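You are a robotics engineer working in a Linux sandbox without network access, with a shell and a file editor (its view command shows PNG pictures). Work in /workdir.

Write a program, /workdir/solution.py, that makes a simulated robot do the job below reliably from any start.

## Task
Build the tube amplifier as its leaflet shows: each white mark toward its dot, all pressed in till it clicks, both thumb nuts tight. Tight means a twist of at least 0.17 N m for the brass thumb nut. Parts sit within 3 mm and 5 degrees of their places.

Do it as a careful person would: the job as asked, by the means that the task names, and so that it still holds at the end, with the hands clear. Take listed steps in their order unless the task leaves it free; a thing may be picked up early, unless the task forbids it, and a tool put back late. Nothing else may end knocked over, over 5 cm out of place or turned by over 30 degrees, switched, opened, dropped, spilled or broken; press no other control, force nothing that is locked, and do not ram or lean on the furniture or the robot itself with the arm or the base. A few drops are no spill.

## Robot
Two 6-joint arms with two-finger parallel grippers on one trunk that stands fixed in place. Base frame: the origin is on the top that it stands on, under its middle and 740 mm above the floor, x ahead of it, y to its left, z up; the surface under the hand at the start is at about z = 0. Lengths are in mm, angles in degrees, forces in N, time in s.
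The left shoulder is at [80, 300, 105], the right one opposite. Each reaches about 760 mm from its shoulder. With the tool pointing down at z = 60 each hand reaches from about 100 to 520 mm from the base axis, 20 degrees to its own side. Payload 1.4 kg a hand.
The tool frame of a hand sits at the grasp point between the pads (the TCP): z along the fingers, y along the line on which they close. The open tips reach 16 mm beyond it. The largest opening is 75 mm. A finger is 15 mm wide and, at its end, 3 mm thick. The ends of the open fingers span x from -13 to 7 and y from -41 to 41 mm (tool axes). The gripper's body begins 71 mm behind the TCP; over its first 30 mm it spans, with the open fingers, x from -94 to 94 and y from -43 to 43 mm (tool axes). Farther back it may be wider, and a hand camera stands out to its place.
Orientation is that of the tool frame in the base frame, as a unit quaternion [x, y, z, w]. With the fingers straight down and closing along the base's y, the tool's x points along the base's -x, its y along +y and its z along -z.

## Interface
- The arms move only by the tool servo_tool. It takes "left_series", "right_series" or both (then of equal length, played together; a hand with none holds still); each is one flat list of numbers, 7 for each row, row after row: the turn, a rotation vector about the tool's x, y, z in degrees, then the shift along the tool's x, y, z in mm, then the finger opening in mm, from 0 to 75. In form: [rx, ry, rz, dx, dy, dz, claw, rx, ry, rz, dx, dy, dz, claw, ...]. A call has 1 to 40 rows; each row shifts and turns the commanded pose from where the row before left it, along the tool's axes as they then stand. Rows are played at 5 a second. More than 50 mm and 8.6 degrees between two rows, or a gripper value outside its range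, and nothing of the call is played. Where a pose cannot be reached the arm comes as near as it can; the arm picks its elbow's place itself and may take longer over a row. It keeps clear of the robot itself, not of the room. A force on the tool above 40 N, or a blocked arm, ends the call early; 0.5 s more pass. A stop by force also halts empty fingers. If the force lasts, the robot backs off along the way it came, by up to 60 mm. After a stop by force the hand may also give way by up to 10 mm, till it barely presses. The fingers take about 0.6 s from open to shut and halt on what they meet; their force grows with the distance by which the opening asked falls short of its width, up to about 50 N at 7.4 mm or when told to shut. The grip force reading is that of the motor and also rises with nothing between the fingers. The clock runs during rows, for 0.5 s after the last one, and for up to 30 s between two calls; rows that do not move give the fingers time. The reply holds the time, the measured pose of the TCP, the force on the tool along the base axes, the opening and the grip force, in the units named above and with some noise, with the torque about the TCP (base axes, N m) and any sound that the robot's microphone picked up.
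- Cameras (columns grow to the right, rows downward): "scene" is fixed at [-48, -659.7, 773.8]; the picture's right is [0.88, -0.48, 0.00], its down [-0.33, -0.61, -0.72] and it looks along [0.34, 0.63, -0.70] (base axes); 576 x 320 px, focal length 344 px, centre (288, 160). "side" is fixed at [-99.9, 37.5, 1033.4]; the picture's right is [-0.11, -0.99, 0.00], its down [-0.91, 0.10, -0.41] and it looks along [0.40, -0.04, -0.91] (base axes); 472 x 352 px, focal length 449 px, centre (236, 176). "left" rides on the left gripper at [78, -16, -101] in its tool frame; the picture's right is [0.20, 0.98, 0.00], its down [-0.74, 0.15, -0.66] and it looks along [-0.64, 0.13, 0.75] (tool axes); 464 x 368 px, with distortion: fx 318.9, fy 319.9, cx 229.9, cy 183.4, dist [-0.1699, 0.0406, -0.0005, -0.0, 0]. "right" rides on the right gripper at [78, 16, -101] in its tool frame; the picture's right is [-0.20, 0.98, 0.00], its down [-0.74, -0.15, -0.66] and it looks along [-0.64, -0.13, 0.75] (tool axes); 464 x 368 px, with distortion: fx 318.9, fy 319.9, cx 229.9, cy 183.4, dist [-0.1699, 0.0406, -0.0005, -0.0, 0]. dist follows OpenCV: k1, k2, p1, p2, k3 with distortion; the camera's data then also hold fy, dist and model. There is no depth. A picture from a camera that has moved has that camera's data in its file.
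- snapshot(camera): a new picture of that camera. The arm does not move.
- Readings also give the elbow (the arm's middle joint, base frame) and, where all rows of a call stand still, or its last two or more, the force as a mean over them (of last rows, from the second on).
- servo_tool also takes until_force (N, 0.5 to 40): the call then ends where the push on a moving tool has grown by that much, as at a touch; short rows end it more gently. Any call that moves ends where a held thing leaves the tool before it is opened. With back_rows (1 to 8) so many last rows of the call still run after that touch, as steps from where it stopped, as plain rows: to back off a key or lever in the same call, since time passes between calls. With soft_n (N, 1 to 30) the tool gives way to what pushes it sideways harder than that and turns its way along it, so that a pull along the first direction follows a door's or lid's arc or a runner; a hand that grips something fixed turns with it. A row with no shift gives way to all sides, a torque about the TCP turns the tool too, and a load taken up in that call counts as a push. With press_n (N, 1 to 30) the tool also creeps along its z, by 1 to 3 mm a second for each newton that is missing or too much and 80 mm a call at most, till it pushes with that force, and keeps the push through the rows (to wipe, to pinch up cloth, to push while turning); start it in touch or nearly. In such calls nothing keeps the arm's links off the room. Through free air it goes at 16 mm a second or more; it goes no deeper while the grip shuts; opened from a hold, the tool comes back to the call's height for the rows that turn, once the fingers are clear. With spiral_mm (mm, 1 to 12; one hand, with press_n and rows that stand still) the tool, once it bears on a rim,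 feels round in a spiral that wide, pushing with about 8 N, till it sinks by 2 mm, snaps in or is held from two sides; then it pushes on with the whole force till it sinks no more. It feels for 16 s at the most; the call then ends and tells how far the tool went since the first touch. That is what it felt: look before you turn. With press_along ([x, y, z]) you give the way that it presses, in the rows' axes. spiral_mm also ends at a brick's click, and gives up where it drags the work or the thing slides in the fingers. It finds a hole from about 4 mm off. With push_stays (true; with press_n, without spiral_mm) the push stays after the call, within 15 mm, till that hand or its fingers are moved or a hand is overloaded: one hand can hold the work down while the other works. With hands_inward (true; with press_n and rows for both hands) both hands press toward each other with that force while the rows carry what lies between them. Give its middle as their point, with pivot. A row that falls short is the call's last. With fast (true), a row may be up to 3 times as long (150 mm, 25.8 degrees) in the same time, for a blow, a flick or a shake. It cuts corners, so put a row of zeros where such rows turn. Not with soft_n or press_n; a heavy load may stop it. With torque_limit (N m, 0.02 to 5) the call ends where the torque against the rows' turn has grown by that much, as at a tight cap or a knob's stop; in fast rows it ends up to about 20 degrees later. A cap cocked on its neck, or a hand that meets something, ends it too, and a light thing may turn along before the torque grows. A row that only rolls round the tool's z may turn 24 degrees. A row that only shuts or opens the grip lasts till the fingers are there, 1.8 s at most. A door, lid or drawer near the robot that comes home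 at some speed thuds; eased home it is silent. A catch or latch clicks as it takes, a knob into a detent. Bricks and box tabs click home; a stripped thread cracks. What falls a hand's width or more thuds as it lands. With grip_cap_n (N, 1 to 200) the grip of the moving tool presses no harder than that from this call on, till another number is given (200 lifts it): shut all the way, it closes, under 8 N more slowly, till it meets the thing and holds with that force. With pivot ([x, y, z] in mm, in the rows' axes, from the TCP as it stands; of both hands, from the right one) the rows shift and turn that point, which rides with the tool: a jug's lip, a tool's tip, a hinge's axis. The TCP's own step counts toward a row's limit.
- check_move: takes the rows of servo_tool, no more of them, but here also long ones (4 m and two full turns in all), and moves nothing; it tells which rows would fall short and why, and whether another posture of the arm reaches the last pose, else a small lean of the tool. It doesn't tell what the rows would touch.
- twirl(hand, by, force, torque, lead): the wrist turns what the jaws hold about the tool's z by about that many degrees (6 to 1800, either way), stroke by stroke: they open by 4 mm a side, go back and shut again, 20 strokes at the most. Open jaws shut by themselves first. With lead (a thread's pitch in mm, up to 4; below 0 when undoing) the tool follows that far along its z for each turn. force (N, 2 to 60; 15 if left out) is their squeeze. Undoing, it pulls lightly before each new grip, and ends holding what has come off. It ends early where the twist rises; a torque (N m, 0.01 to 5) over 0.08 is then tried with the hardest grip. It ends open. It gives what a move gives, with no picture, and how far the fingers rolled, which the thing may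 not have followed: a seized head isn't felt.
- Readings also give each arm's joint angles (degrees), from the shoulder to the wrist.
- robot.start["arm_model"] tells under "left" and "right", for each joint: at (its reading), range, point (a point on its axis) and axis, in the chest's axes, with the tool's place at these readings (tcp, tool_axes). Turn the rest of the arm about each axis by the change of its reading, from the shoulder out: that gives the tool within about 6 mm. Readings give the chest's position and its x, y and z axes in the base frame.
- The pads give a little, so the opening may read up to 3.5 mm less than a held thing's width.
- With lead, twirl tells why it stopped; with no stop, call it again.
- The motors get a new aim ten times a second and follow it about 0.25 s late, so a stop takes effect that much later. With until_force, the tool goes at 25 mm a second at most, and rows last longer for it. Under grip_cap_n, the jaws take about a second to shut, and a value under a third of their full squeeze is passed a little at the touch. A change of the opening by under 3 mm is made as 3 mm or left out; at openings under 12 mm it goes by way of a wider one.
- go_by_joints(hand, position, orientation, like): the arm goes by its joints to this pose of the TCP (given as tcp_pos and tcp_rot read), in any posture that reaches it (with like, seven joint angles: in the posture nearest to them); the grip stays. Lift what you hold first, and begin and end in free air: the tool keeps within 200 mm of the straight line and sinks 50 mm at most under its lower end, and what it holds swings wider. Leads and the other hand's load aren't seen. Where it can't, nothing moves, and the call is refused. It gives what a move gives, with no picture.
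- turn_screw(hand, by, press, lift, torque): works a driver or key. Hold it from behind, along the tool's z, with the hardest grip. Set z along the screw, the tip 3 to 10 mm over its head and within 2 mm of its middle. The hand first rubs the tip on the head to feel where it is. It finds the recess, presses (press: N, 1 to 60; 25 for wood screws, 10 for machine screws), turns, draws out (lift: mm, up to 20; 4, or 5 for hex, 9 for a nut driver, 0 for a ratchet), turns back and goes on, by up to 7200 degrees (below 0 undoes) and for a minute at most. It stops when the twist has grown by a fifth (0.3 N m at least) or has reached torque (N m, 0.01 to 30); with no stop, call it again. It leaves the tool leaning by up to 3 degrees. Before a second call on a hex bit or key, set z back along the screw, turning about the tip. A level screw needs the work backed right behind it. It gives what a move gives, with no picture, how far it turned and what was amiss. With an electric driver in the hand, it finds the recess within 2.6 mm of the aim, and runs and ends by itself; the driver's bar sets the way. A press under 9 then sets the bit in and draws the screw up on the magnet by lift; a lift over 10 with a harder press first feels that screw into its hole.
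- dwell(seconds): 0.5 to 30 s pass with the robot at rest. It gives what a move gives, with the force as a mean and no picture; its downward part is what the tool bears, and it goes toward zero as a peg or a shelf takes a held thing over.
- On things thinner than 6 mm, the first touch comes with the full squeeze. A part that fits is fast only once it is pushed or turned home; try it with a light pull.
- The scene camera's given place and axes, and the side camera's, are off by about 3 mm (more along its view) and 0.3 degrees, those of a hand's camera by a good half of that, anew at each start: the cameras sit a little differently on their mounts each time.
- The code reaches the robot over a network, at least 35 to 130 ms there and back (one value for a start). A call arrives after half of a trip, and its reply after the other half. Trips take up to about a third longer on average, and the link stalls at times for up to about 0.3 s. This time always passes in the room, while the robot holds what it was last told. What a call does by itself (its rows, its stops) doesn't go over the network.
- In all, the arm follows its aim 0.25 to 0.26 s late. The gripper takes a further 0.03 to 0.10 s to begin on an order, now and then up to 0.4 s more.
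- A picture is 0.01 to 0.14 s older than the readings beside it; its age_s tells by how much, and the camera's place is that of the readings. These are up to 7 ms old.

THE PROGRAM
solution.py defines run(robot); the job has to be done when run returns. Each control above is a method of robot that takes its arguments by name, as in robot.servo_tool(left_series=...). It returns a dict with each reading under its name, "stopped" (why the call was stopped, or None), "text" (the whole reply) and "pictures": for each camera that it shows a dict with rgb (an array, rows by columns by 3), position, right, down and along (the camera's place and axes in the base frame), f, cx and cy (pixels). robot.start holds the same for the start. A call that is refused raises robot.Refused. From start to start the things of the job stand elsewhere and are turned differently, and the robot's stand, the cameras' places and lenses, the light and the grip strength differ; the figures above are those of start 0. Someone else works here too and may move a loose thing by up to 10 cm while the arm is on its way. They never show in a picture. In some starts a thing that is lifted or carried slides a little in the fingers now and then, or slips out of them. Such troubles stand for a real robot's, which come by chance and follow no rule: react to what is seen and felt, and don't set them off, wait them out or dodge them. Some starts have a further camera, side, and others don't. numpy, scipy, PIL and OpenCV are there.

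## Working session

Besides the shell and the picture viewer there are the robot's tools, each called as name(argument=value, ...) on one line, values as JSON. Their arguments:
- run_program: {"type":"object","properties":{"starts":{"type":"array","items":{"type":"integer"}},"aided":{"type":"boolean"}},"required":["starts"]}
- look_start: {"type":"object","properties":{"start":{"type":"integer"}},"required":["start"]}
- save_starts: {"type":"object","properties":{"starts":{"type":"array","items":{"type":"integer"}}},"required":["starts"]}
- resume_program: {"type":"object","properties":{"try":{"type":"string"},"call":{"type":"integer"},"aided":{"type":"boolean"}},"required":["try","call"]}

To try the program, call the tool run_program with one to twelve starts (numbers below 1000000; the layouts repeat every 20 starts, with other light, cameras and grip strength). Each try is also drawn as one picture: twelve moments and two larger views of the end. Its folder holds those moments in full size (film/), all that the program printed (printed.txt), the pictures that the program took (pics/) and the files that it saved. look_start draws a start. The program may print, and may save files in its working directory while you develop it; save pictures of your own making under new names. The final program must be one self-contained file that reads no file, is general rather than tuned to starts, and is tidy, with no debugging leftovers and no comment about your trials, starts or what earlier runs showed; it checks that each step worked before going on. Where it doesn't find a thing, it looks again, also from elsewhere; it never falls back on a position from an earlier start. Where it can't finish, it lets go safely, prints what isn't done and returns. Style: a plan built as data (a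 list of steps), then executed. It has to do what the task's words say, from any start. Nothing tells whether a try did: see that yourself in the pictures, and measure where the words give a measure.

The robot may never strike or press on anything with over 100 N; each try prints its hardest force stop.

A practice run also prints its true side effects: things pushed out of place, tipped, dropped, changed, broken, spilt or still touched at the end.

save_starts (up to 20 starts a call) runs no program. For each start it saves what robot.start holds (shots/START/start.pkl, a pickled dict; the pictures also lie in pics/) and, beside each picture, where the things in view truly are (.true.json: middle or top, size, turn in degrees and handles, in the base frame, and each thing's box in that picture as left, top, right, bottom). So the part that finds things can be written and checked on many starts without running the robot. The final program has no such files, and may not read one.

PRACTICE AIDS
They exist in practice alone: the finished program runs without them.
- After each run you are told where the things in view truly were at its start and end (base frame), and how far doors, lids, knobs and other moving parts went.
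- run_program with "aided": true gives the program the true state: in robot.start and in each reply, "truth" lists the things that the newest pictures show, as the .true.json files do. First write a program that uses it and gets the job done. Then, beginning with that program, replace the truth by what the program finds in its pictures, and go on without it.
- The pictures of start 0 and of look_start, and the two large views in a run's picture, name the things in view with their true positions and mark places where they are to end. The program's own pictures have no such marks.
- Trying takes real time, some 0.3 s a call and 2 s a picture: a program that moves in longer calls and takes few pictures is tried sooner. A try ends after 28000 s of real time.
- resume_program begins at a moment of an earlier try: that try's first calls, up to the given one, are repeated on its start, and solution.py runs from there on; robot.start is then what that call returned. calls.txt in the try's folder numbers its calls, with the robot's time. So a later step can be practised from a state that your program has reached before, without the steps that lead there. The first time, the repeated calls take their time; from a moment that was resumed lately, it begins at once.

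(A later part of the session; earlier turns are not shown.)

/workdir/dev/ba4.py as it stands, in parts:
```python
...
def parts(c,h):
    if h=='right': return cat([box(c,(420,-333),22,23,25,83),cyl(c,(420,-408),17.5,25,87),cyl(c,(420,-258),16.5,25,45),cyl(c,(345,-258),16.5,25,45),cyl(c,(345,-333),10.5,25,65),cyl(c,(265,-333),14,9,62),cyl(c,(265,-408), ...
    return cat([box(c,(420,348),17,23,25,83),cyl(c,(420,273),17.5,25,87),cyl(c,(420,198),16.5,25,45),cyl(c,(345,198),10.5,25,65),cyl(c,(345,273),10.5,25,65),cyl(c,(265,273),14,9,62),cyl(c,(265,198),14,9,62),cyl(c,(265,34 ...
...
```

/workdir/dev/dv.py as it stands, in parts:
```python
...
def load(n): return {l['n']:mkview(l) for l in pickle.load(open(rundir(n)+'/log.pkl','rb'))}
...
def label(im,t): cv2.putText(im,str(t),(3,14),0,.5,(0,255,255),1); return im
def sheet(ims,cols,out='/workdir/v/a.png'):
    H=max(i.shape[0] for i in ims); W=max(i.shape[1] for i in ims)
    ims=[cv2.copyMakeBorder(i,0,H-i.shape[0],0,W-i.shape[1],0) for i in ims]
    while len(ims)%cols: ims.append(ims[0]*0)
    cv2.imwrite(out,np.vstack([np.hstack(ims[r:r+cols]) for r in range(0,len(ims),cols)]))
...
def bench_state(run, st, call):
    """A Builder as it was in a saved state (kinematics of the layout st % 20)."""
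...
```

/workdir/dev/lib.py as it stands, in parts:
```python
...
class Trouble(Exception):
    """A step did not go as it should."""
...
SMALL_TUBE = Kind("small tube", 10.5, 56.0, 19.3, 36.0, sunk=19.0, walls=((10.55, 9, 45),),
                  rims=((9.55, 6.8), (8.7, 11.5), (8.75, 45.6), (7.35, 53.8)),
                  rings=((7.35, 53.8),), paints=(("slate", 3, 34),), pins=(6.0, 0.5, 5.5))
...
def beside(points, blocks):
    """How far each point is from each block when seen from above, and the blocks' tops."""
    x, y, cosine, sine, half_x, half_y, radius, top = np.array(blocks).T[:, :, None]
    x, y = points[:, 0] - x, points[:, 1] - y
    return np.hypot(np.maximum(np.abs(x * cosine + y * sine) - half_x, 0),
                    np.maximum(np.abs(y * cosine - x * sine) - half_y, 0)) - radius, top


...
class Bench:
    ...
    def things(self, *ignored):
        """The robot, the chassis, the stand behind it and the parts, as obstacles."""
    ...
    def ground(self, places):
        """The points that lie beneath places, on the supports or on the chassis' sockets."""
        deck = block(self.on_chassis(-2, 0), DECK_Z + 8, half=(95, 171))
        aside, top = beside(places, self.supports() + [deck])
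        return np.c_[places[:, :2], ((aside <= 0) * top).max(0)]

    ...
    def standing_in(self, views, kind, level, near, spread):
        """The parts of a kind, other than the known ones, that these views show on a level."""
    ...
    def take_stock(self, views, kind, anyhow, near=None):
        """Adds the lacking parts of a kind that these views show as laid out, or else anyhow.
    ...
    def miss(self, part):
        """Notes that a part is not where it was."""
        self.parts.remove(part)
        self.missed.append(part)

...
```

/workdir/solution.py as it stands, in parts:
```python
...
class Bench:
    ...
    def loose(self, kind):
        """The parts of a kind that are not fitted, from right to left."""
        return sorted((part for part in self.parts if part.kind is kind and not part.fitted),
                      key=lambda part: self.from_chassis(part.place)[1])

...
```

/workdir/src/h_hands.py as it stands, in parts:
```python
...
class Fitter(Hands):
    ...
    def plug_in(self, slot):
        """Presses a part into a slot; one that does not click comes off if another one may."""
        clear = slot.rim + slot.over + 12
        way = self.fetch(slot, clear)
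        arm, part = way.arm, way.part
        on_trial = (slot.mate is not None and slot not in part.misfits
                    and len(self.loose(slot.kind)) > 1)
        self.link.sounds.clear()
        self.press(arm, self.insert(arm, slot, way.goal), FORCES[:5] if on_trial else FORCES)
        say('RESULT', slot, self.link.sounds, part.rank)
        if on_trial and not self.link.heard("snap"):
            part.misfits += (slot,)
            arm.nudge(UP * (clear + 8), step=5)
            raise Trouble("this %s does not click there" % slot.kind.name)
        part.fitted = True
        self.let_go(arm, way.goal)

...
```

```bash
cd /workdir && ./p <<'E'
sub('g_bench','''        aside, top = beside(middle, self.things(part))
        return (underside < self.ground(middle)[0, 2] + 32
''','''        (aside, top), ground = beside(middle, self.things(part)), self.ground(middle)[0, 2]
        sunk = not part.lying and underside < min(ground, kind.stands) - 5
        return (not sunk and underside < ground + 32
''')
sub('h_hands','''        raise Trouble("there is no way to hold the %s" % part.kind.name)

    def open_poses''','''        self.miss(part)
        raise Trouble("there is no way to hold the %s" % part.kind.name)

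    def open_poses''')
E
./build.sh; sed -n 268,300p src/h_hands.py; ./p <<'E'
V=load((55,5929)); B=bench_state(55,5929,234); print([n for n in V if 230<n<242])
views=[V[n] for n in V if 236<n<=240]
lib.say=lambda *a: print(*a)
B.take_stock(views,SMALL_TUBE,True,np.array([343.4,-317.7,9.5])); print(B.parts[-1].kind.name,B.parts[-1].place)
for level in SMALL_TUBE.levels: print(level,[(p.place,p.merit) for p in B.standing_in(views,SMALL_TUBE,level,np.array([343.4,-317.7,9.5]),4)])
sheet([label(big(V[n],1.2),n) for n in V if 233<n<=240],4)
E
```

```text
    def make_room(self, fallen):
        """The way to take a loose part that stands close to a fallen one elsewhere."""
        def distance(pose):
            return np.linalg.norm(pose[:2, 3] - fallen.middle[:2])

        near = [part for part in self.standing() if distance(part.pose) < 90
                and not (part.fitted or part.lying or part.kind is BAR)]
        for part in sorted(near, key=lambda part: distance(part.pose)):
            ways = (self.best_way(part, stage, 30)
                    for stage in self.stages(part) if distance(stage) > 130)
            way = next((way for way in ways if way.arm), None)
            if way is not None:
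                return way
        raise Trouble("there is no way to hold the fallen %s" % fallen.kind.name)

    def stand_up(self, part):
        """Takes a close look at a fallen part, and stands it up or lays it ready for that."""
        seen = self.look_closely(part)
        if seen is None:
            self.miss(part)
            raise Trouble("the fallen %s is not where it was" % part.kind.name)
        if not seen.lying:
            part.pose = seen.pose
            return
        kind, tilt = part.kind, tilt_of(seen.pose)
        fall = min(kind.falls if kind.solids else [90], key=lambda fall: abs(fall - tilt))
        flat = self.ground(seen.middle[None])[0] + UP * kind.resting(fall)
        rests = abs(tilt - fall) < 8 + 6 * bool(kind.solids) and seen.middle[2] < flat[2] + 5
        part.pose = toppled(kind, flat, seen.heading, fall) if rests else seen.pose
        way = self.way_up(part) or self.make_room(part)
        self.pick(way)
        self.set_down(way.arm, way.goal)
[234, 236, 238, 240]
  stock small tube [([343.0, -317.0, 38.0], 0, 0.22)]
small tube [ 343.25 -317.31    9.51]
0.0 []
9.0 []
25.5 []
60.2 []
74.8 []
```

View /workdir/v/a.png

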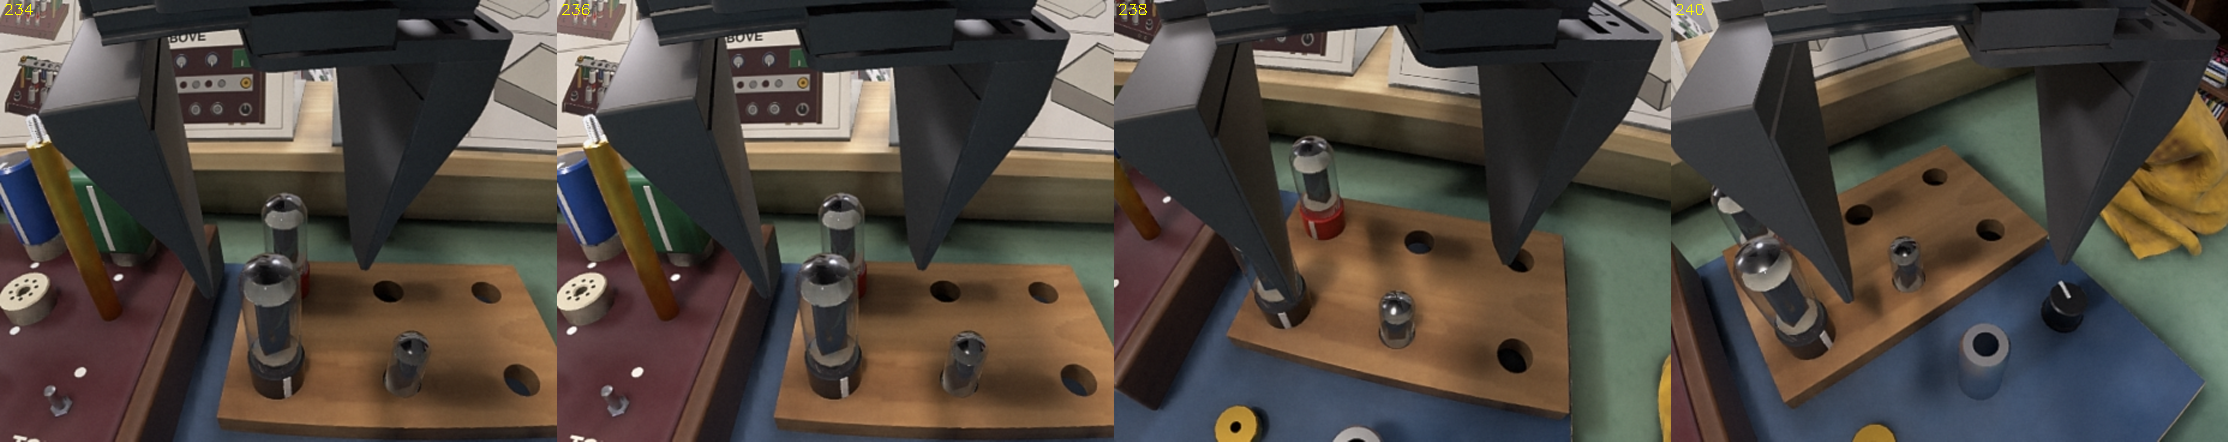

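```bash
cd /workdir && sed -i 's/on_trial/swappable/g' src/h_hands.py && ./p <<'E'
sub('h_hands','''        swappable = (slot.mate is not None and slot not in part.misfits
                    and len(self.loose(slot.kind)) > 1)
''','''        swappable = (slot.mate is not None and slot not in part.misfits
                     and len(self.loose(slot.kind)) > 1)
''')
E
./build.sh final; wc -l solution.py; awk 'length>100' solution.py | wc -l; grep -n -i -E "say\(|save_state|# dev|trial|open\(|pickle|truth|import os" solution.py; python3 -m pyflakes solution.py 2>&1 | head; cp solution.py dev/final_1340.py; rm -rf dev/src_run056; cp -r src dev/src_run056; tail -105 solution.py
```

```text
2740 solution.py
0
208:        """Whether the joints allow the pose, as read and in truth, and the hand clears its arm."""
python3.13: No module named pyflakes
                arm.nudge(UP * -9, step=4)
                home = arm.pose @ arm.hold
            elif part.kind is NUT or miss[2] > slot.rim - 4:
                self.draw_back(arm, depth)
                break
            part.fitted = True
            return self.let_go(arm, home)
        return self.set_down(arm, part.pose)

    def recover(self):
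        """Empties the hands and takes them up into free air."""
        self.shunned += [self.attempted] + [arm.pose for arm in self.arms.values()]
        for arm in self.arms.values():
            part = arm.part
            if part and not part.fills(arm.opening):
                pose, arm.part, arm.hold = arm.pose @ arm.hold, None, None
                if part in self.standing() and not part.fitted:
                    part.pose = pose
                    self.miss(part)
        for arm in self.arms.values():
            if not arm.part and clearance(carry(arm.pose, hand_and_load(arm)), self.blocks()) < 15:
                arm.fingers(max(arm.opening + 12, arm.claw))
                self.draw_back(arm, 35)
        holding = [arm for arm in self.arms.values() if arm.part]
        if holding and holding[0].part.kind is BAR and holding[0].part.fitted:
            self.leave_bar(holding)
        elif holding and holding[0].part.kind is BAR:
            self.put_bar_back(holding[0].part, holding)
        elif holding:
            self.release(holding[0])

    def look_again(self):
        """Brings up to date what has turned out not to be where it was."""
        if self.doubted:
            self.follow_chassis()
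            self.doubted = False
        self.gather()

    def withdraw(self):
        for arm in self.arms.values():
            self.park(arm)


# ---------------------------------------------------------------- the plan

@dataclass(frozen=True)
class Step:
    name: str
    action: Callable
    slot: Slot = None

    def take(self, builder):
        self.action(builder, *([self.slot] if self.slot else []))


def fitting(action, *slot, **more):
    slot = Slot(*slot, **more)
    return Step("fit the %s" % slot, action, slot)


# Getting ready, the leaflet's steps in their order, and clearing the hands.
PLAN = [
    Step("calibrate the arms", Builder.calibrate),
    Step("find the parts", Builder.survey),
    *(fitting(Builder.fit, TRANSFORMER, SOCKETS[i], SOCKET_Z, 14.4) for i in (0, 3)),
    *(fitting(Builder.fit, CAPACITOR, SOCKETS[i], SOCKET_Z, 14.4) for i in (2, 1)),
    fitting(Builder.fit, POWER_TUBE, SOCKETS[4], SOCKET_Z, 14.4),
    fitting(Builder.fit, RECTIFIER, SOCKETS[5], SOCKET_Z, 14.4),
    fitting(Builder.fit, POWER_TUBE, SOCKETS[6], SOCKET_Z, 14.4),
    *(fitting(Builder.fit, SMALL_TUBE, COLLARS[i], 0.0, 12.1, over=5) for i in (2, 0, 1)),
    *(fitting(Builder.fit, SHIELD, COLLARS[i], FLANGE_Z, 12.1, over=36, mate=mate)
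      for i, mate in ((2, 1), (1, 0), (0, 2))),
    *(fitting(Builder.fit, KNOB, SHAFTS[i], 1.0, 14.3) for i in (1, 0)),
    fitting(Builder.fit_bar, BAR, (0, 0), POST_Z, STUD_Z - POST_Z),
    *(fitting(Builder.fit_nut, NUT, POSTS[i], POST_Z + BAR.height, 7.0) for i in (1, 0)),
    Step("take the hands clear", Builder.withdraw),
]
ATTEMPTS = 12


def attempt(builder, step, troubled=False):
    """Takes a step, and again after trouble or a fit that broke down. Tells whether it worked."""
    for _ in range(ATTEMPTS):
        try:
            if troubled:
                builder.recover()
            if troubled and step.slot:
                builder.look_again()
            step.take(builder)
            return True
        except (Trouble, np.linalg.LinAlgError) as trouble:
            print("%s: %s" % (step.name, trouble))
            troubled = True
    return False


def run(robot):
    builder = Builder(robot, [step.slot for step in PLAN if step.slot])
    steps = list(PLAN)
    while steps and attempt(builder, steps[0]):
        steps.pop(0)
    if steps and attempt(builder, steps[-1], troubled=True):
        steps.pop()
    for step in steps:
        print("not done:", step.name)
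```

run_program(starts=[300,301,302,303,304,305,306,307,308,309,310,311])

```text
start 300: the program ran to its end; ended at 1531 s after 944 calls; force stops 0; side effects: none; picture: runs/056_start300/film.png
truly, at the start (base frame, mm): amplifier chassis middle [355.0, -30.0, 97.0], turned -90.0 degrees; guard bar middle [203.0, -30.0, 24.0], turned -90.0 degrees; output transformer middle [420.0, 348.0, 47.0], turned -73.0 degrees; can capacitor middle [420.0, 273.0, 49.0], turned -87.0 degrees; red-based power tube middle [420.0, 198.0, 58.0], turned -101.0 degrees; control knob middle [265.0, 348.0, 20.0], turned -115.0 degrees; output transformer middle [420.0, -333.0, 47.0], turned -68.0 degrees; can capacitor middle [420.0, -408.0, 49.0], turned -82.0 degrees; red-based power tube middle [420.0, -258.0, 58.0], turned -96.0 degrees; control knob middle [265.0, -408.0, 20.0], turned -110.0 degrees; black-based rectifier tube middle [345.0, -258.0, 64.0], turned -63.0 degrees; small tube middle [345.0, 198.0, 37.0], turned -77.0 degrees; tube shield middle [265.0, 273.0, 36.0], turned -91.0 degrees; small tube middle [345.0, 273.0, 37.0], turned -105.0 degrees; tube shield middle [265.0, -333.0, 36.0], turned -119.0 degrees; small tube middle [345.0, -333.0, 37.0], turned -72.0 degrees
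truly, at the end (base frame, mm): amplifier chassis middle [355.0, -30.0, 97.0], turned -90.0 degrees; guard bar middle [358.0, -29.0, 176.0], turned -90.0 degrees; output transformer middle [417.0, 85.0, 96.0], turned -90.0 degrees; can capacitor middle [417.0, 10.0, 99.0], turned -90.0 degrees; red-based power tube middle [357.0, 35.0, 107.0], turned -91.0 degrees; output transformer middle [417.0, -145.0, 96.0], turned -91.0 degrees; can capacitor middle [417.0, -70.0, 98.0], turned -88.0 degrees; red-based power tube middle [357.0, -95.0, 107.0], turned -91.0 degrees; control knob middle [293.0, -155.0, 72.0], turned -90.0 degrees; black-based rectifier tube middle [357.0, -30.0, 113.0], turned -91.0 degrees; small tube middle [295.0, -30.0, 88.0], turned -76.0 degrees; tube shield middle [295.0, 26.0, 93.0], turned -81.0 degrees; small tube middle [295.0, 26.0, 88.0], turned -95.0 degrees; tube shield middle [295.0, -30.0, 93.0], turned -119.0 degrees; small tube middle [295.0, -86.0, 88.0], turned -83.0 degrees; tube shield middle [295.0, -86.0, 93.0], turned -97.0 degrees

start 301: the program ran to its end; ended at 1537 s after 941 calls; force stops 0; side effects: none; picture: runs/056_start301/film.png
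truly, at the start (base frame, mm): amplifier chassis middle [355.0, -30.0, 97.0], turned -90.0 degrees; guard bar middle [203.0, -30.0, 24.0], turned -90.0 degrees; output transformer middle [420.0, 348.0, 47.0], turned -73.0 degrees; can capacitor middle [420.0, 273.0, 49.0], turned -87.0 degrees; red-based power tube middle [420.0, 198.0, 58.0], turned -101.0 degrees; control knob middle [265.0, 348.0, 20.0], turned -115.0 degrees; output transformer middle [420.0, -333.0, 47.0], turned -68.0 degrees; can capacitor middle [420.0, -408.0, 49.0], turned -82.0 degrees; red-based power tube middle [420.0, -258.0, 58.0], turned -96.0 degrees; control knob middle [265.0, -408.0, 20.0], turned -110.0 degrees; black-based rectifier tube middle [345.0, -258.0, 64.0], turned -63.0 degrees; small tube middle [345.0, 198.0, 37.0], turned -77.0 degrees; tube shield middle [265.0, 273.0, 36.0], turned -91.0 degrees; small tube middle [345.0, 273.0, 37.0], turned -105.0 degrees; tube shield middle [265.0, -333.0, 36.0], turned -119.0 degrees; small tube middle [345.0, -333.0, 37.0], turned -72.0 degrees
truly, at the end (base frame, mm): amplifier chassis middle [355.0, -30.0, 97.0], turned -90.0 degrees; guard bar middle [357.0, -29.0, 176.0], turned -90.0 degrees; output transformer middle [417.0, 85.0, 96.0], turned -89.0 degrees; can capacitor middle [418.0, 10.0, 98.0], turned -90.0 degrees; red-based power tube middle [357.0, 35.0, 107.0], turned -90.0 degrees; control knob middle [293.0, 95.0, 72.0], turned -90.0 degrees; output transformer middle [417.0, -145.0, 96.0], turned -90.0 degrees; can capacitor middle [417.0, -70.0, 98.0], turned -89.0 degrees; red-based power tube middle [357.0, -95.0, 107.0], turned -90.0 degrees; control knob middle [293.0, -155.0, 72.0], turned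 -90.0 degrees; black-based rectifier tube middle [357.0, -30.0, 113.0], turned -91.0 degrees; small tube middle [295.0, -30.0, 88.0], turned -76.0 degrees; tube shield middle [295.0, 26.0, 93.0], turned -42.0 degrees; small tube middle [295.0, 26.0, 88.0], turned -95.0 degrees; tube shield middle [295.0, -30.0, 93.0], turned -99.0 degrees; small tube middle [295.0, -86.0, 88.0], turned -83.0 degrees
fit the left shield: the shield is not where it was

start 302: the program ran to its end; ended at 1640 s after 972 calls; force stops 0; side effects: none; picture: runs/056_start302/film.png
truly, at the start (base frame, mm): amplifier chassis middle [357.0, -28.0, 97.0], turned -91.0 degrees; guard bar middle [205.0, -25.0, 24.0], turned -91.0 degrees; output transformer middle [427.0, 349.0, 47.0], turned -74.0 degrees; can capacitor middle [426.0, 274.0, 49.0], turned -88.0 degrees; red-based power tube middle [425.0, 199.0, 58.0], turned -102.0 degrees; control knob middle [272.0, 352.0, 20.0], turned -116.0 degrees; output transformer middle [417.0, -332.0, 47.0], turned -69.0 degrees; can capacitor middle [416.0, -407.0, 49.0], turned -83.0 degrees; red-based power tube middle [418.0, -257.0, 58.0], turned -97.0 degrees; control knob middle [261.0, -404.0, 20.0], turned -111.0 degrees; black-based rectifier tube middle [343.0, -255.0, 64.0], turned -64.0 degrees; small tube middle [350.0, 201.0, 37.0], turned -78.0 degrees; tube shield middle [271.0, 277.0, 36.0], turned -92.0 degrees; small tube middle [351.0, 276.0, 37.0], turned -106.0 degrees; tube shield middle [262.0, -329.0, 36.0], turned -120.0 degrees; small tube middle [342.0, -330.0, 37.0], turned -73.0 degrees
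truly, at the end (base frame, mm): amplifier chassis middle [357.0, -28.0, 97.0], turned -91.0 degrees; guard bar middle [359.0, -28.0, 176.0], turned -91.0 degrees; output transformer middle [420.0, 86.0, 96.0], turned -90.0 degrees; can capacitor middle [420.0, 11.0, 99.0], turned -91.0 degrees; red-based power tube middle [360.0, 37.0, 107.0], turned -90.0 degrees; control knob middle [296.0, 98.0, 72.0], turned -91.0 degrees; output transformer middle [417.0, -144.0, 96.0], turned -91.0 degrees; can capacitor middle [418.0, -69.0, 98.0], turned -90.0 degrees; red-based power tube middle [358.0, -93.0, 107.0], turned -91.0 degrees; control knob middle [293.0, -152.0, 72.0], turned -91.0 degrees; black-based rectifier tube middle [359.0, -28.0, 113.0], turned -92.0 degrees; small tube middle [297.0, -27.0, 88.0], turned -77.0 degrees; tube shield middle [297.0, 29.0, 93.0], turned -81.0 degrees; small tube middle [297.0, 29.0, 88.0], turned -96.0 degrees; tube shield middle [297.0, -27.0, 93.0], turned -140.0 degrees; small tube middle [296.0, -83.0, 88.0], turned -84.0 degrees

start 303: the program ran to its end; ended at 1541 s after 933 calls; force stops 0; side effects: none; picture: runs/056_start303/film.png
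truly, at the start (base frame, mm): amplifier chassis middle [349.0, -38.0, 97.0], turned -89.0 degrees; guard bar middle [197.0, -39.0, 24.0], turned -89.0 degrees; output transformer middle [410.0, 341.0, 47.0], turned -72.0 degrees; can capacitor middle [411.0, 266.0, 49.0], turned -86.0 degrees; red-based power tube middle [412.0, 191.0, 58.0], turned -100.0 degrees; control knob middle [256.0, 339.0, 20.0], turned -114.0 degrees; output transformer middle [417.0, -340.0, 47.0], turned -67.0 degrees; can capacitor middle [418.0, -415.0, 49.0], turned -81.0 degrees; red-based power tube middle [416.0, -265.0, 58.0], turned -95.0 degrees; control knob middle [263.0, -417.0, 20.0], turned -109.0 degrees; black-based rectifier tube middle [341.0, -266.0, 64.0], turned -62.0 degrees; small tube middle [337.0, 190.0, 37.0], turned -76.0 degrees; tube shield middle [256.0, 264.0, 36.0], turned -90.0 degrees; small tube middle [336.0, 265.0, 37.0], turned -104.0 degrees; tube shield middle [262.0, -342.0, 36.0], turned -118.0 degrees; small tube middle [342.0, -341.0, 37.0], turned -71.0 degrees
truly, at the end (base frame, mm): amplifier chassis middle [349.0, -38.0, 97.0], turned -89.0 degrees; guard bar middle [351.0, -37.0, 176.0], turned -90.0 degrees; output transformer middle [410.0, 78.0, 96.0], turned -89.0 degrees; can capacitor middle [411.0, 3.0, 98.0], turned -89.0 degrees; red-based power tube middle [351.0, 27.0, 107.0], turned -89.0 degrees; control knob middle [286.0, 87.0, 72.0], turned -90.0 degrees; output transformer middle [412.0, -152.0, 96.0], turned -90.0 degrees; can capacitor middle [412.0, -77.0, 98.0], turned -90.0 degrees; red-based power tube middle [352.0, -103.0, 107.0], turned -89.0 degrees; control knob middle [288.0, -163.0, 72.0], turned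 -89.0 degrees; black-based rectifier tube middle [351.0, -38.0, 113.0], turned -90.0 degrees; small tube middle [289.0, -38.0, 88.0], turned -77.0 degrees; tube shield middle [289.0, 18.0, 93.0], turned -90.0 degrees; small tube middle [289.0, 18.0, 88.0], turned -97.0 degrees; tube shield middle [289.0, -38.0, 93.0], turned -128.0 degrees; small tube middle [290.0, -94.0, 88.0], turned -82.0 degrees

start 304: the program ran to its end; ended at 2563 s after 985 calls; force stops 0; side effects: none; picture: runs/056_start304/film.png
truly, at the start (base frame, mm): amplifier chassis middle [350.0, -27.0, 97.0], turned -89.0 degrees; guard bar middle [198.0, -29.0, 24.0], turned -89.0 degrees; output transformer middle [409.0, 352.0, 47.0], turned -72.0 degrees; can capacitor middle [411.0, 277.0, 49.0], turned -86.0 degrees; red-based power tube middle [412.0, 202.0, 58.0], turned -100.0 degrees; control knob middle [254.0, 350.0, 20.0], turned -114.0 degrees; output transformer middle [420.0, -329.0, 47.0], turned -67.0 degrees; can capacitor middle [421.0, -404.0, 49.0], turned -81.0 degrees; red-based power tube middle [418.0, -254.0, 58.0], turned -95.0 degrees; control knob middle [266.0, -406.0, 20.0], turned -109.0 degrees; black-based rectifier tube middle [343.0, -255.0, 64.0], turned -62.0 degrees; small tube middle [337.0, 201.0, 37.0], turned -76.0 degrees; tube shield middle [256.0, 275.0, 36.0], turned -90.0 degrees; small tube middle [336.0, 276.0, 37.0], turned -104.0 degrees; tube shield middle [265.0, -331.0, 36.0], turned -118.0 degrees; small tube middle [345.0, -330.0, 37.0], turned -71.0 degrees
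truly, at the end (base frame, mm): amplifier chassis middle [350.0, -27.0, 97.0], turned -89.0 degrees; guard bar middle [198.0, -29.0, 24.0], turned -89.0 degrees; output transformer middle [410.0, 89.0, 96.0], turned -88.0 degrees; can capacitor middle [413.0, -66.0, 98.0], turned -89.0 degrees; red-based power tube middle [351.0, 38.0, 107.0], turned -89.0 degrees; control knob middle [254.0, 350.0, 20.0], turned -114.0 degrees; output transformer middle [414.0, -141.0, 96.0], turned -89.0 degrees; can capacitor middle [412.0, 14.0, 99.0], turned -90.0 degrees; red-based power tube middle [353.0, -92.0, 107.0], turned -89.0 degrees; control knob middle [266.0, -406.0, 20.0], turned -109.0 degrees; black-based rectifier tube middle [352.0, -27.0, 113.0], turned -89.0 degrees; small tube middle [291.0, -84.0, 88.0], turned -86.0 degrees; tube shield middle [256.0, 275.0, 36.0], turned -90.0 degrees; small tube middle [289.0, 28.0, 88.0], turned -94.0 degrees; tube shield middle [278.0, -335.0, 23.0], turned -154.0 degrees; small tube middle [340.0, -333.0, 37.0], turned -72.0 degrees
fit the right capacitor: stopped in row 8 (right hand): the held thing left the tool; the commanded pose is now the measured one
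fit the right capacitor: the hand does not get to the capacitor
fit the right capacitor: the hand does not get to the capacitor
fit the right capacitor: the hand does not get to the capacitor
fit the right capacitor: the hand does not get to the capacitor
fit the right capacitor: the hand does not get to the capacitor
fit the right capacitor: the hand does not get to the capacitor
fit the right capacitor: the hand does not get to the capacitor
fit the right capacitor: a rectifier tube is not where it was
fit the right capacitor: stopped in row 20 (right hand): the held thing left the tool; the commanded pose is now the measured one
fit the right capacitor: a shield is not where it was
fit the rectifier tube: a small tube is not where it was
fit the rectifier tube: a small tube is not where it was
fit the rectifier tube: a small tube is not where it was
fit the rectifier tube: a small tube is not where it was
fit the right small tube: the small tube is not where it was
fit the right small tube: the small tube is not where it was
fit the right small tube: the small tube is not where it was
fit the right small tube: the small tube is not where it was
fit the middle small tube: there is no way to hold the small tube
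fit the middle small tube: there is no way to hold the small tube
fit the middle small tube: the small tube is not where it was
fit the middle small tube: there is no way to hold the small tube
fit the middle small tube: there is no way to hold the small tube
fit the middle small tube: there is no way to hold the small tube
fit the middle small tube: there is no way to hold the small tube
fit the middle small tube: there is no way to hold the small tube
fit the middle small tube: there is no way to hold the small tube
fit the middle small tube: there is no way to hold the small tube
fit the middle small tube: there is no way to hold the small tube
fit the middle small tube: there is no way to hold the small tube
not done: fit the middle small tube
not done: fit the right shield
not done: fit the middle shield
not done: fit the left shield
not done: fit the right knob
not done: fit the left knob
not done: fit the guard bar
not done: fit the right thumb nut
not done: fit the left thumb nut

start 305: the program ran to its end; ended at 1524 s after 982 calls; force stops 0; side effects: none; picture: runs/056_start305/film.png
truly, at the start (base frame, mm): amplifier chassis middle [359.0, -33.0, 97.0], turned -91.0 degrees; guard bar middle [207.0, -30.0, 24.0], turned -91.0 degrees; output transformer middle [434.0, 343.0, 47.0], turned -74.0 degrees; can capacitor middle [432.0, 268.0, 49.0], turned -88.0 degrees; red-based power tube middle [430.0, 193.0, 58.0], turned -102.0 degrees; control knob middle [279.0, 347.0, 20.0], turned -116.0 degrees; output transformer middle [417.0, -338.0, 47.0], turned -69.0 degrees; can capacitor middle [415.0, -413.0, 49.0], turned -83.0 degrees; red-based power tube middle [418.0, -263.0, 58.0], turned -97.0 degrees; control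 knob middle [260.0, -409.0, 20.0], turned -111.0 degrees; black-based rectifier tube middle [343.0, -261.0, 64.0], turned -64.0 degrees; small tube middle [355.0, 195.0, 37.0], turned -78.0 degrees; tube shield middle [277.0, 272.0, 36.0], turned -92.0 degrees; small tube middle [357.0, 270.0, 37.0], turned -106.0 degrees; tube shield middle [262.0, -334.0, 36.0], turned -120.0 degrees; small tube middle [342.0, -336.0, 37.0], turned -73.0 degrees
truly, at the end (base frame, mm): amplifier chassis middle [359.0, -33.0, 97.0], turned -92.0 degrees; guard bar middle [361.0, -33.0, 176.0], turned -92.0 degrees; output transformer middle [424.0, 80.0, 96.0], turned -91.0 degrees; can capacitor middle [423.0, 5.0, 99.0], turned -92.0 degrees; red-based power tube middle [363.0, 31.0, 107.0], turned -91.0 degrees; output transformer middle [418.0, -150.0, 96.0], turned -92.0 degrees; can capacitor middle [420.0, -75.0, 98.0], turned -91.0 degrees; red-based power tube middle [359.0, -99.0, 107.0], turned -92.0 degrees; control knob middle [294.0, -157.0, 72.0], turned -92.0 degrees; black-based rectifier tube middle [361.0, -34.0, 113.0], turned -92.0 degrees; small tube middle [299.0, -32.0, 88.0], turned -78.0 degrees; tube shield middle [301.0, 24.0, 93.0], turned -82.0 degrees; small tube middle [301.0, 24.0, 88.0], turned -97.0 degrees; tube shield middle [299.0, -32.0, 93.0], turned -141.0 degrees; small tube middle [298.0, -88.0, 88.0], turned -84.0 degrees; tube shield middle [298.0, -88.0, 93.0], turned -98.0 degrees

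start 306: the program ran to its end; ended at 1554 s after 953 calls; force stops 0; side effects: none; picture: runs/056_start306/film.png
truly, at the start (base frame, mm): amplifier chassis middle [355.0, -30.0, 97.0], turned -90.0 degrees; guard bar middle [203.0, -30.0, 24.0], turned -90.0 degrees; output transformer middle [420.0, 348.0, 47.0], turned -73.0 degrees; can capacitor middle [420.0, 273.0, 49.0], turned -87.0 degrees; red-based power tube middle [420.0, 198.0, 58.0], turned -101.0 degrees; control knob middle [265.0, 348.0, 20.0], turned -115.0 degrees; output transformer middle [420.0, -333.0, 47.0], turned -68.0 degrees; can capacitor middle [420.0, -408.0, 49.0], turned -82.0 degrees; red-based power tube middle [420.0, -258.0, 58.0], turned -96.0 degrees; control knob middle [265.0, -408.0, 20.0], turned -110.0 degrees; black-based rectifier tube middle [345.0, -258.0, 64.0], turned -63.0 degrees; small tube middle [345.0, 198.0, 37.0], turned -77.0 degrees; tube shield middle [265.0, 273.0, 36.0], turned -91.0 degrees; small tube middle [345.0, 273.0, 37.0], turned -105.0 degrees; tube shield middle [265.0, -333.0, 36.0], turned -119.0 degrees; small tube middle [345.0, -333.0, 37.0], turned -72.0 degrees
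truly, at the end (base frame, mm): amplifier chassis middle [355.0, -30.0, 97.0], turned -90.0 degrees; guard bar middle [357.0, -30.0, 176.0], turned -90.0 degrees; output transformer middle [417.0, 85.0, 96.0], turned -89.0 degrees; can capacitor middle [417.0, 10.0, 98.0], turned -90.0 degrees; red-based power tube middle [357.0, 35.0, 107.0], turned -90.0 degrees; control knob middle [293.0, 95.0, 72.0], turned -91.0 degrees; output transformer middle [417.0, -145.0, 96.0], turned -91.0 degrees; can capacitor middle [418.0, -70.0, 99.0], turned -89.0 degrees; red-based power tube middle [357.0, -95.0, 107.0], turned -91.0 degrees; control knob middle [292.0, -155.0, 72.0], turned -90.0 degrees; black-based rectifier tube middle [357.0, -30.0, 113.0], turned -91.0 degrees; small tube middle [295.0, -30.0, 88.0], turned -77.0 degrees; tube shield middle [295.0, 26.0, 93.0], turned -91.0 degrees; small tube middle [295.0, 26.0, 88.0], turned -95.0 degrees; tube shield middle [295.0, -30.0, 93.0], turned -139.0 degrees; small tube middle [295.0, -86.0, 88.0], turned -82.0 degrees
fit the middle shield: a thumb nut is not where it was

start 307: the program ran to its end; ended at 1644 s after 1030 calls; force stops 0; side effects: none; picture: runs/056_start307/film.png
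truly, at the start (base frame, mm): amplifier chassis middle [355.0, -30.0, 97.0], turned -90.0 degrees; guard bar middle [203.0, -30.0, 24.0], turned -90.0 degrees; output transformer middle [420.0, 348.0, 47.0], turned -73.0 degrees; can capacitor middle [420.0, 273.0, 49.0], turned -87.0 degrees; red-based power tube middle [420.0, 198.0, 58.0], turned -101.0 degrees; control knob middle [265.0, 348.0, 20.0], turned -115.0 degrees; output transformer middle [420.0, -333.0, 47.0], turned -68.0 degrees; can capacitor middle [420.0, -408.0, 49.0], turned -82.0 degrees; red-based power tube middle [420.0, -258.0, 58.0], turned -96.0 degrees; control knob middle [265.0, -408.0, 20.0], turned -110.0 degrees; black-based rectifier tube middle [345.0, -258.0, 64.0], turned -63.0 degrees; small tube middle [345.0, 198.0, 37.0], turned -77.0 degrees; tube shield middle [265.0, 273.0, 36.0], turned -91.0 degrees; small tube middle [345.0, 273.0, 37.0], turned -105.0 degrees; tube shield middle [265.0, -333.0, 36.0], turned -119.0 degrees; small tube middle [345.0, -333.0, 37.0], turned -72.0 degrees
truly, at the end (base frame, mm): amplifier chassis middle [356.0, -30.0, 97.0], turned -90.0 degrees; guard bar middle [359.0, -30.0, 176.0], turned -90.0 degrees; output transformer middle [419.0, 84.0, 96.0], turned -90.0 degrees; can capacitor middle [418.0, 9.0, 98.0], turned -90.0 degrees; red-based power tube middle [358.0, 35.0, 107.0], turned -90.0 degrees; control knob middle [295.0, 95.0, 72.0], turned -90.0 degrees; output transformer middle [418.0, -146.0, 96.0], turned -90.0 degrees; can capacitor middle [418.0, -71.0, 98.0], turned -90.0 degrees; red-based power tube middle [358.0, -95.0, 107.0], turned -91.0 degrees; control knob middle [293.0, -155.0, 72.0], turned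 -90.0 degrees; black-based rectifier tube middle [358.0, -30.0, 113.0], turned -91.0 degrees; small tube middle [296.0, -30.0, 88.0], turned -77.0 degrees; tube shield middle [296.0, 26.0, 93.0], turned -91.0 degrees; small tube middle [296.0, 26.0, 88.0], turned -95.0 degrees; tube shield middle [296.0, -30.0, 93.0], turned -129.0 degrees; small tube middle [296.0, -86.0, 88.0], turned -83.0 degrees
fit the right thumb nut: the right hand has no room to turn the nut

start 308: the program ran to its end; ended at 1712 s after 1011 calls; force stops 0; side effects: none; picture: runs/056_start308/film.png
truly, at the start (base frame, mm): amplifier chassis middle [355.0, -30.0, 97.0], turned -90.0 degrees; guard bar middle [203.0, -30.0, 24.0], turned -90.0 degrees; output transformer middle [420.0, 348.0, 47.0], turned -73.0 degrees; can capacitor middle [420.0, 273.0, 49.0], turned -87.0 degrees; red-based power tube middle [420.0, 198.0, 58.0], turned -101.0 degrees; control knob middle [265.0, 348.0, 20.0], turned -115.0 degrees; output transformer middle [420.0, -333.0, 47.0], turned -68.0 degrees; can capacitor middle [420.0, -408.0, 49.0], turned -82.0 degrees; red-based power tube middle [420.0, -258.0, 58.0], turned -96.0 degrees; control knob middle [265.0, -408.0, 20.0], turned -110.0 degrees; black-based rectifier tube middle [345.0, -258.0, 64.0], turned -63.0 degrees; small tube middle [345.0, 198.0, 37.0], turned -77.0 degrees; tube shield middle [265.0, 273.0, 36.0], turned -91.0 degrees; small tube middle [345.0, 273.0, 37.0], turned -105.0 degrees; tube shield middle [265.0, -333.0, 36.0], turned -119.0 degrees; small tube middle [345.0, -333.0, 37.0], turned -72.0 degrees
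truly, at the end (base frame, mm): amplifier chassis middle [355.0, -30.0, 97.0], turned -90.0 degrees; guard bar middle [357.0, -31.0, 176.0], turned -90.0 degrees; output transformer middle [417.0, 85.0, 96.0], turned -88.0 degrees; can capacitor middle [417.0, 10.0, 98.0], turned -90.0 degrees; red-based power tube middle [357.0, 35.0, 107.0], turned -90.0 degrees; output transformer middle [417.0, -145.0, 96.0], turned -90.0 degrees; can capacitor middle [417.0, -70.0, 98.0], turned -90.0 degrees; red-based power tube middle [357.0, -95.0, 107.0], turned -90.0 degrees; control knob middle [293.0, -155.0, 72.0], turned -90.0 degrees; black-based rectifier tube middle [357.0, -30.0, 113.0], turned -91.0 degrees; small tube middle [295.0, -30.0, 88.0], turned -76.0 degrees; tube shield middle [295.0, 26.0, 93.0], turned -91.0 degrees; small tube middle [295.0, 26.0, 88.0], turned -95.0 degrees; tube shield middle [295.0, -30.0, 93.0], turned -139.0 degrees; small tube middle [295.0, -86.0, 88.0], turned -82.0 degrees; tube shield middle [295.0, -86.0, 93.0], turned -96.0 degrees
fit the left thumb nut: stopped in row 9 (right hand): the held thing left the tool; the commanded pose is now the measured one
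fit the left thumb nut: the fallen thumb nut is not where it was

start 309: the program ran to its end; ended at 1211 s after 741 calls; force stops 0; side effects: none; picture: runs/056_start309/film.png
truly, at the start (base frame, mm): amplifier chassis middle [346.0, -14.0, 97.0], turned -89.0 degrees; guard bar middle [194.0, -18.0, 24.0], turned -89.0 degrees; output transformer middle [401.0, 365.0, 47.0], turned -72.0 degrees; can capacitor middle [403.0, 290.0, 49.0], turned -86.0 degrees; red-based power tube middle [405.0, 215.0, 58.0], turned -100.0 degrees; control knob middle [247.0, 361.0, 20.0], turned -114.0 degrees; output transformer middle [419.0, -316.0, 47.0], turned -67.0 degrees; can capacitor middle [421.0, -391.0, 49.0], turned -81.0 degrees; red-based power tube middle [417.0, -241.0, 58.0], turned -95.0 degrees; control knob middle [266.0, -394.0, 20.0], turned -109.0 degrees; black-based rectifier tube middle [342.0, -243.0, 64.0], turned -62.0 degrees; small tube middle [330.0, 213.0, 37.0], turned -76.0 degrees; tube shield middle [248.0, 286.0, 36.0], turned -90.0 degrees; small tube middle [328.0, 288.0, 37.0], turned -104.0 degrees; tube shield middle [264.0, -319.0, 36.0], turned -118.0 degrees; small tube middle [344.0, -317.0, 37.0], turned -71.0 degrees
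truly, at the end (base frame, mm): amplifier chassis middle [346.0, -14.0, 97.0], turned -89.0 degrees; guard bar middle [348.0, -14.0, 177.0], turned -89.0 degrees; output transformer middle [405.0, 102.0, 96.0], turned -88.0 degrees; can capacitor middle [407.0, 27.0, 98.0], turned -89.0 degrees; red-based power tube middle [346.0, 51.0, 107.0], turned -88.0 degrees; control knob middle [281.0, 109.0, 72.0], turned -89.0 degrees; output transformer middle [411.0, -128.0, 96.0], turned -89.0 degrees; can capacitor middle [409.0, -53.0, 98.0], turned -87.0 degrees; red-based power tube middle [350.0, -79.0, 107.0], turned -88.0 degrees; control knob middle [287.0, -141.0, 72.0], turned -88.0 degrees; black-based rectifier tube middle [348.0, -14.0, 113.0], turned -90.0 degrees; small tube middle [286.0, -16.0, 88.0], turned -75.0 degrees; tube shield middle [285.0, 40.0, 93.0], turned -99.0 degrees; small tube middle [285.0, 40.0, 88.0], turned -93.0 degrees; tube shield middle [286.0, -16.0, 93.0], turned -88.0 degrees; small tube middle [288.0, -72.0, 88.0], turned -80.0 degrees
fit the right thumb nut: stopped in row 5 (right hand): the held thing left the tool; the commanded pose is now the measured one
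fit the right thumb nut: there is no way to hold the fallen thumb nut
fit the right thumb nut: there is no way to hold the fallen thumb nut
fit the right thumb nut: there is no way to hold the fallen thumb nut
fit the right thumb nut: there is no way to hold the fallen thumb nut
fit the right thumb nut: there is no way to hold the fallen thumb nut
fit the right thumb nut: there is no way to hold the fallen thumb nut
fit the right thumb nut: there is no way to hold the fallen thumb nut
fit the right thumb nut: there is no way to hold the fallen thumb nut
fit the right thumb nut: there is no way to hold the fallen thumb nut
fit the right thumb nut: there is no way to hold the fallen thumb nut
fit the right thumb nut: there is no way to hold the fallen thumb nut
not done: fit the right thumb nut
not done: fit the left thumb nut

start 310: the program ran to its end; ended at 1567 s after 933 calls; force stops 0; side effects: none; picture: runs/056_start310/film.png
truly, at the start (base frame, mm): amplifier chassis middle [341.0, -14.0, 97.0], turned -87.0 degrees; guard bar middle [190.0, -22.0, 24.0], turned -87.0 degrees; output transformer middle [385.0, 367.0, 47.0], turned -70.0 degrees; can capacitor middle [389.0, 292.0, 49.0], turned -84.0 degrees; red-based power tube middle [393.0, 217.0, 58.0], turned -98.0 degrees; control knob middle [230.0, 358.0, 20.0], turned -112.0 degrees; output transformer middle [423.0, -313.0, 47.0], turned -65.0 degrees; can capacitor middle [428.0, -388.0, 49.0], turned -79.0 degrees; red-based power tube middle [419.0, -238.0, 58.0], turned -93.0 degrees; control knob middle [273.0, -396.0, 20.0], turned -107.0 degrees; black-based rectifier tube middle [344.0, -242.0, 64.0], turned -60.0 degrees; small tube middle [319.0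, 213.0, 37.0], turned -74.0 degrees; tube shield middle [234.0, 284.0, 36.0], turned -88.0 degrees; small tube middle [314.0, 288.0, 37.0], turned -102.0 degrees; tube shield middle [269.0, -321.0, 36.0], turned -116.0 degrees; small tube middle [348.0, -317.0, 37.0], turned -69.0 degrees
truly, at the end (base frame, mm): amplifier chassis middle [342.0, -14.0, 97.0], turned -87.0 degrees; guard bar middle [344.0, -14.0, 176.0], turned -87.0 degrees; output transformer middle [397.0, 104.0, 96.0], turned -86.0 degrees; can capacitor middle [401.0, 29.0, 98.0], turned -88.0 degrees; red-based power tube middle [340.0, 51.0, 107.0], turned -87.0 degrees; control knob middle [273.0, 107.0, 72.0], turned -87.0 degrees; output transformer middle [410.0, -125.0, 96.0], turned -87.0 degrees; can capacitor middle [405.0, -50.0, 98.0], turned -86.0 degrees; red-based power tube middle [347.0, -79.0, 107.0], turned -87.0 degrees; control knob middle [287.0, -142.0, 72.0], turned -87.0 degrees; black-based rectifier tube middle [344.0, -14.0, 113.0], turned -88.0 degrees; small tube middle [282.0, -17.0, 88.0], turned -73.0 degrees; tube shield middle [278.0, 39.0, 93.0], turned -108.0 degrees; small tube middle [278.0, 39.0, 88.0], turned -92.0 degrees; tube shield middle [282.0, -17.0, 93.0], turned -106.0 degrees; small tube middle [285.0, -73.0, 88.0], turned -79.0 degrees
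fit the right knob: the knob is not where it was

start 311: the program ran to its end; ended at 1586 s after 958 calls; force stops 0; side effects: none; picture: runs/056_start311/film.png
truly, at the start (base frame, mm): amplifier chassis middle [350.0, -29.0, 97.0], turned -90.0 degrees; guard bar middle [198.0, -29.0, 24.0], turned -90.0 degrees; output transformer middle [414.0, 349.0, 47.0], turned -73.0 degrees; can capacitor middle [414.0, 274.0, 49.0], turned -87.0 degrees; red-based power tube middle [414.0, 199.0, 58.0], turned -101.0 degrees; control knob middle [259.0, 349.0, 20.0], turned -115.0 degrees; output transformer middle [416.0, -332.0, 47.0], turned -68.0 degrees; can capacitor middle [416.0, -407.0, 49.0], turned -82.0 degrees; red-based power tube middle [415.0, -257.0, 58.0], turned -96.0 degrees; control knob middle [261.0, -407.0, 20.0], turned -110.0 degrees; black-based rectifier tube middle [340.0, -257.0, 64.0], turned -63.0 degrees; small tube middle [339.0, 199.0, 37.0], turned -77.0 degrees; tube shield middle [259.0, 274.0, 36.0], turned -91.0 degrees; small tube middle [339.0, 274.0, 37.0], turned -105.0 degrees; tube shield middle [261.0, -332.0, 36.0], turned -119.0 degrees; small tube middle [341.0, -332.0, 37.0], turned -72.0 degrees
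truly, at the end (base frame, mm): amplifier chassis middle [350.0, -29.0, 97.0], turned -90.0 degrees; guard bar middle [352.0, -29.0, 176.0], turned -90.0 degrees; output transformer middle [412.0, 86.0, 96.0], turned -89.0 degrees; can capacitor middle [411.0, 11.0, 98.0], turned -91.0 degrees; red-based power tube middle [352.0, 36.0, 107.0], turned -90.0 degrees; control knob middle [288.0, 96.0, 72.0], turned -90.0 degrees; output transformer middle [412.0, -144.0, 96.0], turned -90.0 degrees; can capacitor middle [412.0, -69.0, 98.0], turned -90.0 degrees; red-based power tube middle [352.0, -94.0, 107.0], turned -90.0 degrees; control knob middle [288.0, -154.0, 72.0], turned -89.0 degrees; black-based rectifier tube middle [352.0, -29.0, 113.0], turned -91.0 degrees; small tube middle [290.0, -29.0, 88.0], turned -77.0 degrees; tube shield middle [290.0, 27.0, 93.0], turned -89.0 degrees; small tube middle [290.0, 27.0, 88.0], turned -95.0 degrees; tube shield middle [290.0, -29.0, 93.0], turned -139.0 degrees; small tube middle [290.0, -85.0, 88.0], turned -83.0 degrees
fit the left thumb nut: the thumb nut is not where it was
```

```bash
cd /workdir; ls runs/056_start309; tail -25 runs/056_start309/calls.txt | cut -c1-200; ls runs/056_start309/pics | grep png | sort -n | tail -48 | tr '\n' ' '; echo; ls runs/056_start304/pics | grep png | sort -n | sed -n 40,150p | tr '\n' ' '
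```

```text
calls.txt
film
film.png
pics
printed.txt
solution.py
717 1145.4 s servo_tool
718 1145.5 s snapshot
719 1148.8 s servo_tool
720 1148.9 s snapshot
721 1153.9 s servo_tool
722 1154.0 s snapshot
723 1162.1 s servo_tool
724 1162.2 s snapshot
725 1165.5 s servo_tool
726 1165.6 s snapshot
727 1170.6 s servo_tool
728 1170.7 s snapshot
729 1178.8 s servo_tool
730 1178.9 s snapshot
731 1182.2 s servo_tool
732 1182.3 s snapshot
733 1187.3 s servo_tool
734 1187.4 s snapshot
735 1195.2 s servo_tool
736 1195.3 s snapshot
737 1198.6 s servo_tool
738 1198.7 s snapshot
739 1203.7 s servo_tool
740 1203.8 s snapshot
741 1210.8 s servo_tool
681_right.png 683_left.png 684_right.png 698_left.png 699_right.png 702_left.png 703_right.png 706_right.png 708_right.png 713_right.png 716_right.png 719_right.png 721_right.png 723_right.png 725_right.png 727_right.png 729_right.png 731_right.png 733_right.png 735_right.png 737_right.png 740_right.png 742_right.png 744_right.png 746_right.png 748_right.png 750_right.png 752_right.png 754_right.png 756_right.png 758_right.png 760_right.png 763_right.png 765_right.png 767_right.png 769_right.png 771_right.png 773_right.png 775_right.png 777_right.png 779_right.png 781_right.png 783_right.png 786_right.png 788_right.png 790_right.png 792_right.png 794_right.png 
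132_right.png 157_right.png 159_right.png 166_right.png 169_right.png 172_right.png 174_right.png 177_right.png 179_right.png 182_right.png 184_right.png 186_right.png 189_right.png 191_right.png 197_right.png 199_right.png 202_right.png 205_right.png 207_right.png 213_right.png 215_right.png 218_right.png 221_right.png 223_right.png 229_right.png 231_right.png 233_right.png 236_right.png 238_right.png 244_right.png 246_right.png 248_right.png 251_right.png 253_right.png 259_right.png 261_right.png 263_right.png 266_right.png 268_right.png 276_right.png 278_right.png 280_right.png 283_right.png 285_right.png 291_right.png 293_right.png 295_right.png 298_right.png 302_right.png 304_right.png 306_right.png 308_right.png 310_right.png 313_right.png 315_right.png 320_right.png 325_right.png 327_right.png 330_right.png 332_right.png 334_right.png 336_right.png 338_right.png 340_right.png 343_right.png 345_right.png 350_right.png 352_right.png 369_right.png 371_right.png 374_right.png 376_right.png 380_right.png 382_right.png 384_right.png 386_right.png 388_right.png 391_right.png 393_right.png 395_right.png 397_right.png 399_right.png 404_right.png 406_right.png 424_right.png 426_right.png 429_left.png 431_left.png 436_left.png 438_left.png 441_left.png 463_right.png 465_right.png 470_right.png 472_right.png 489_right.png 491_right.png 497_right.png 499_right.png 503_right.png 523_left.png 525_left.png 530_left.png 532_left.png 535_left.png 557_right.png 559_right.png 561_right.png 563_right.png 565_right.png 567_right.png 
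```

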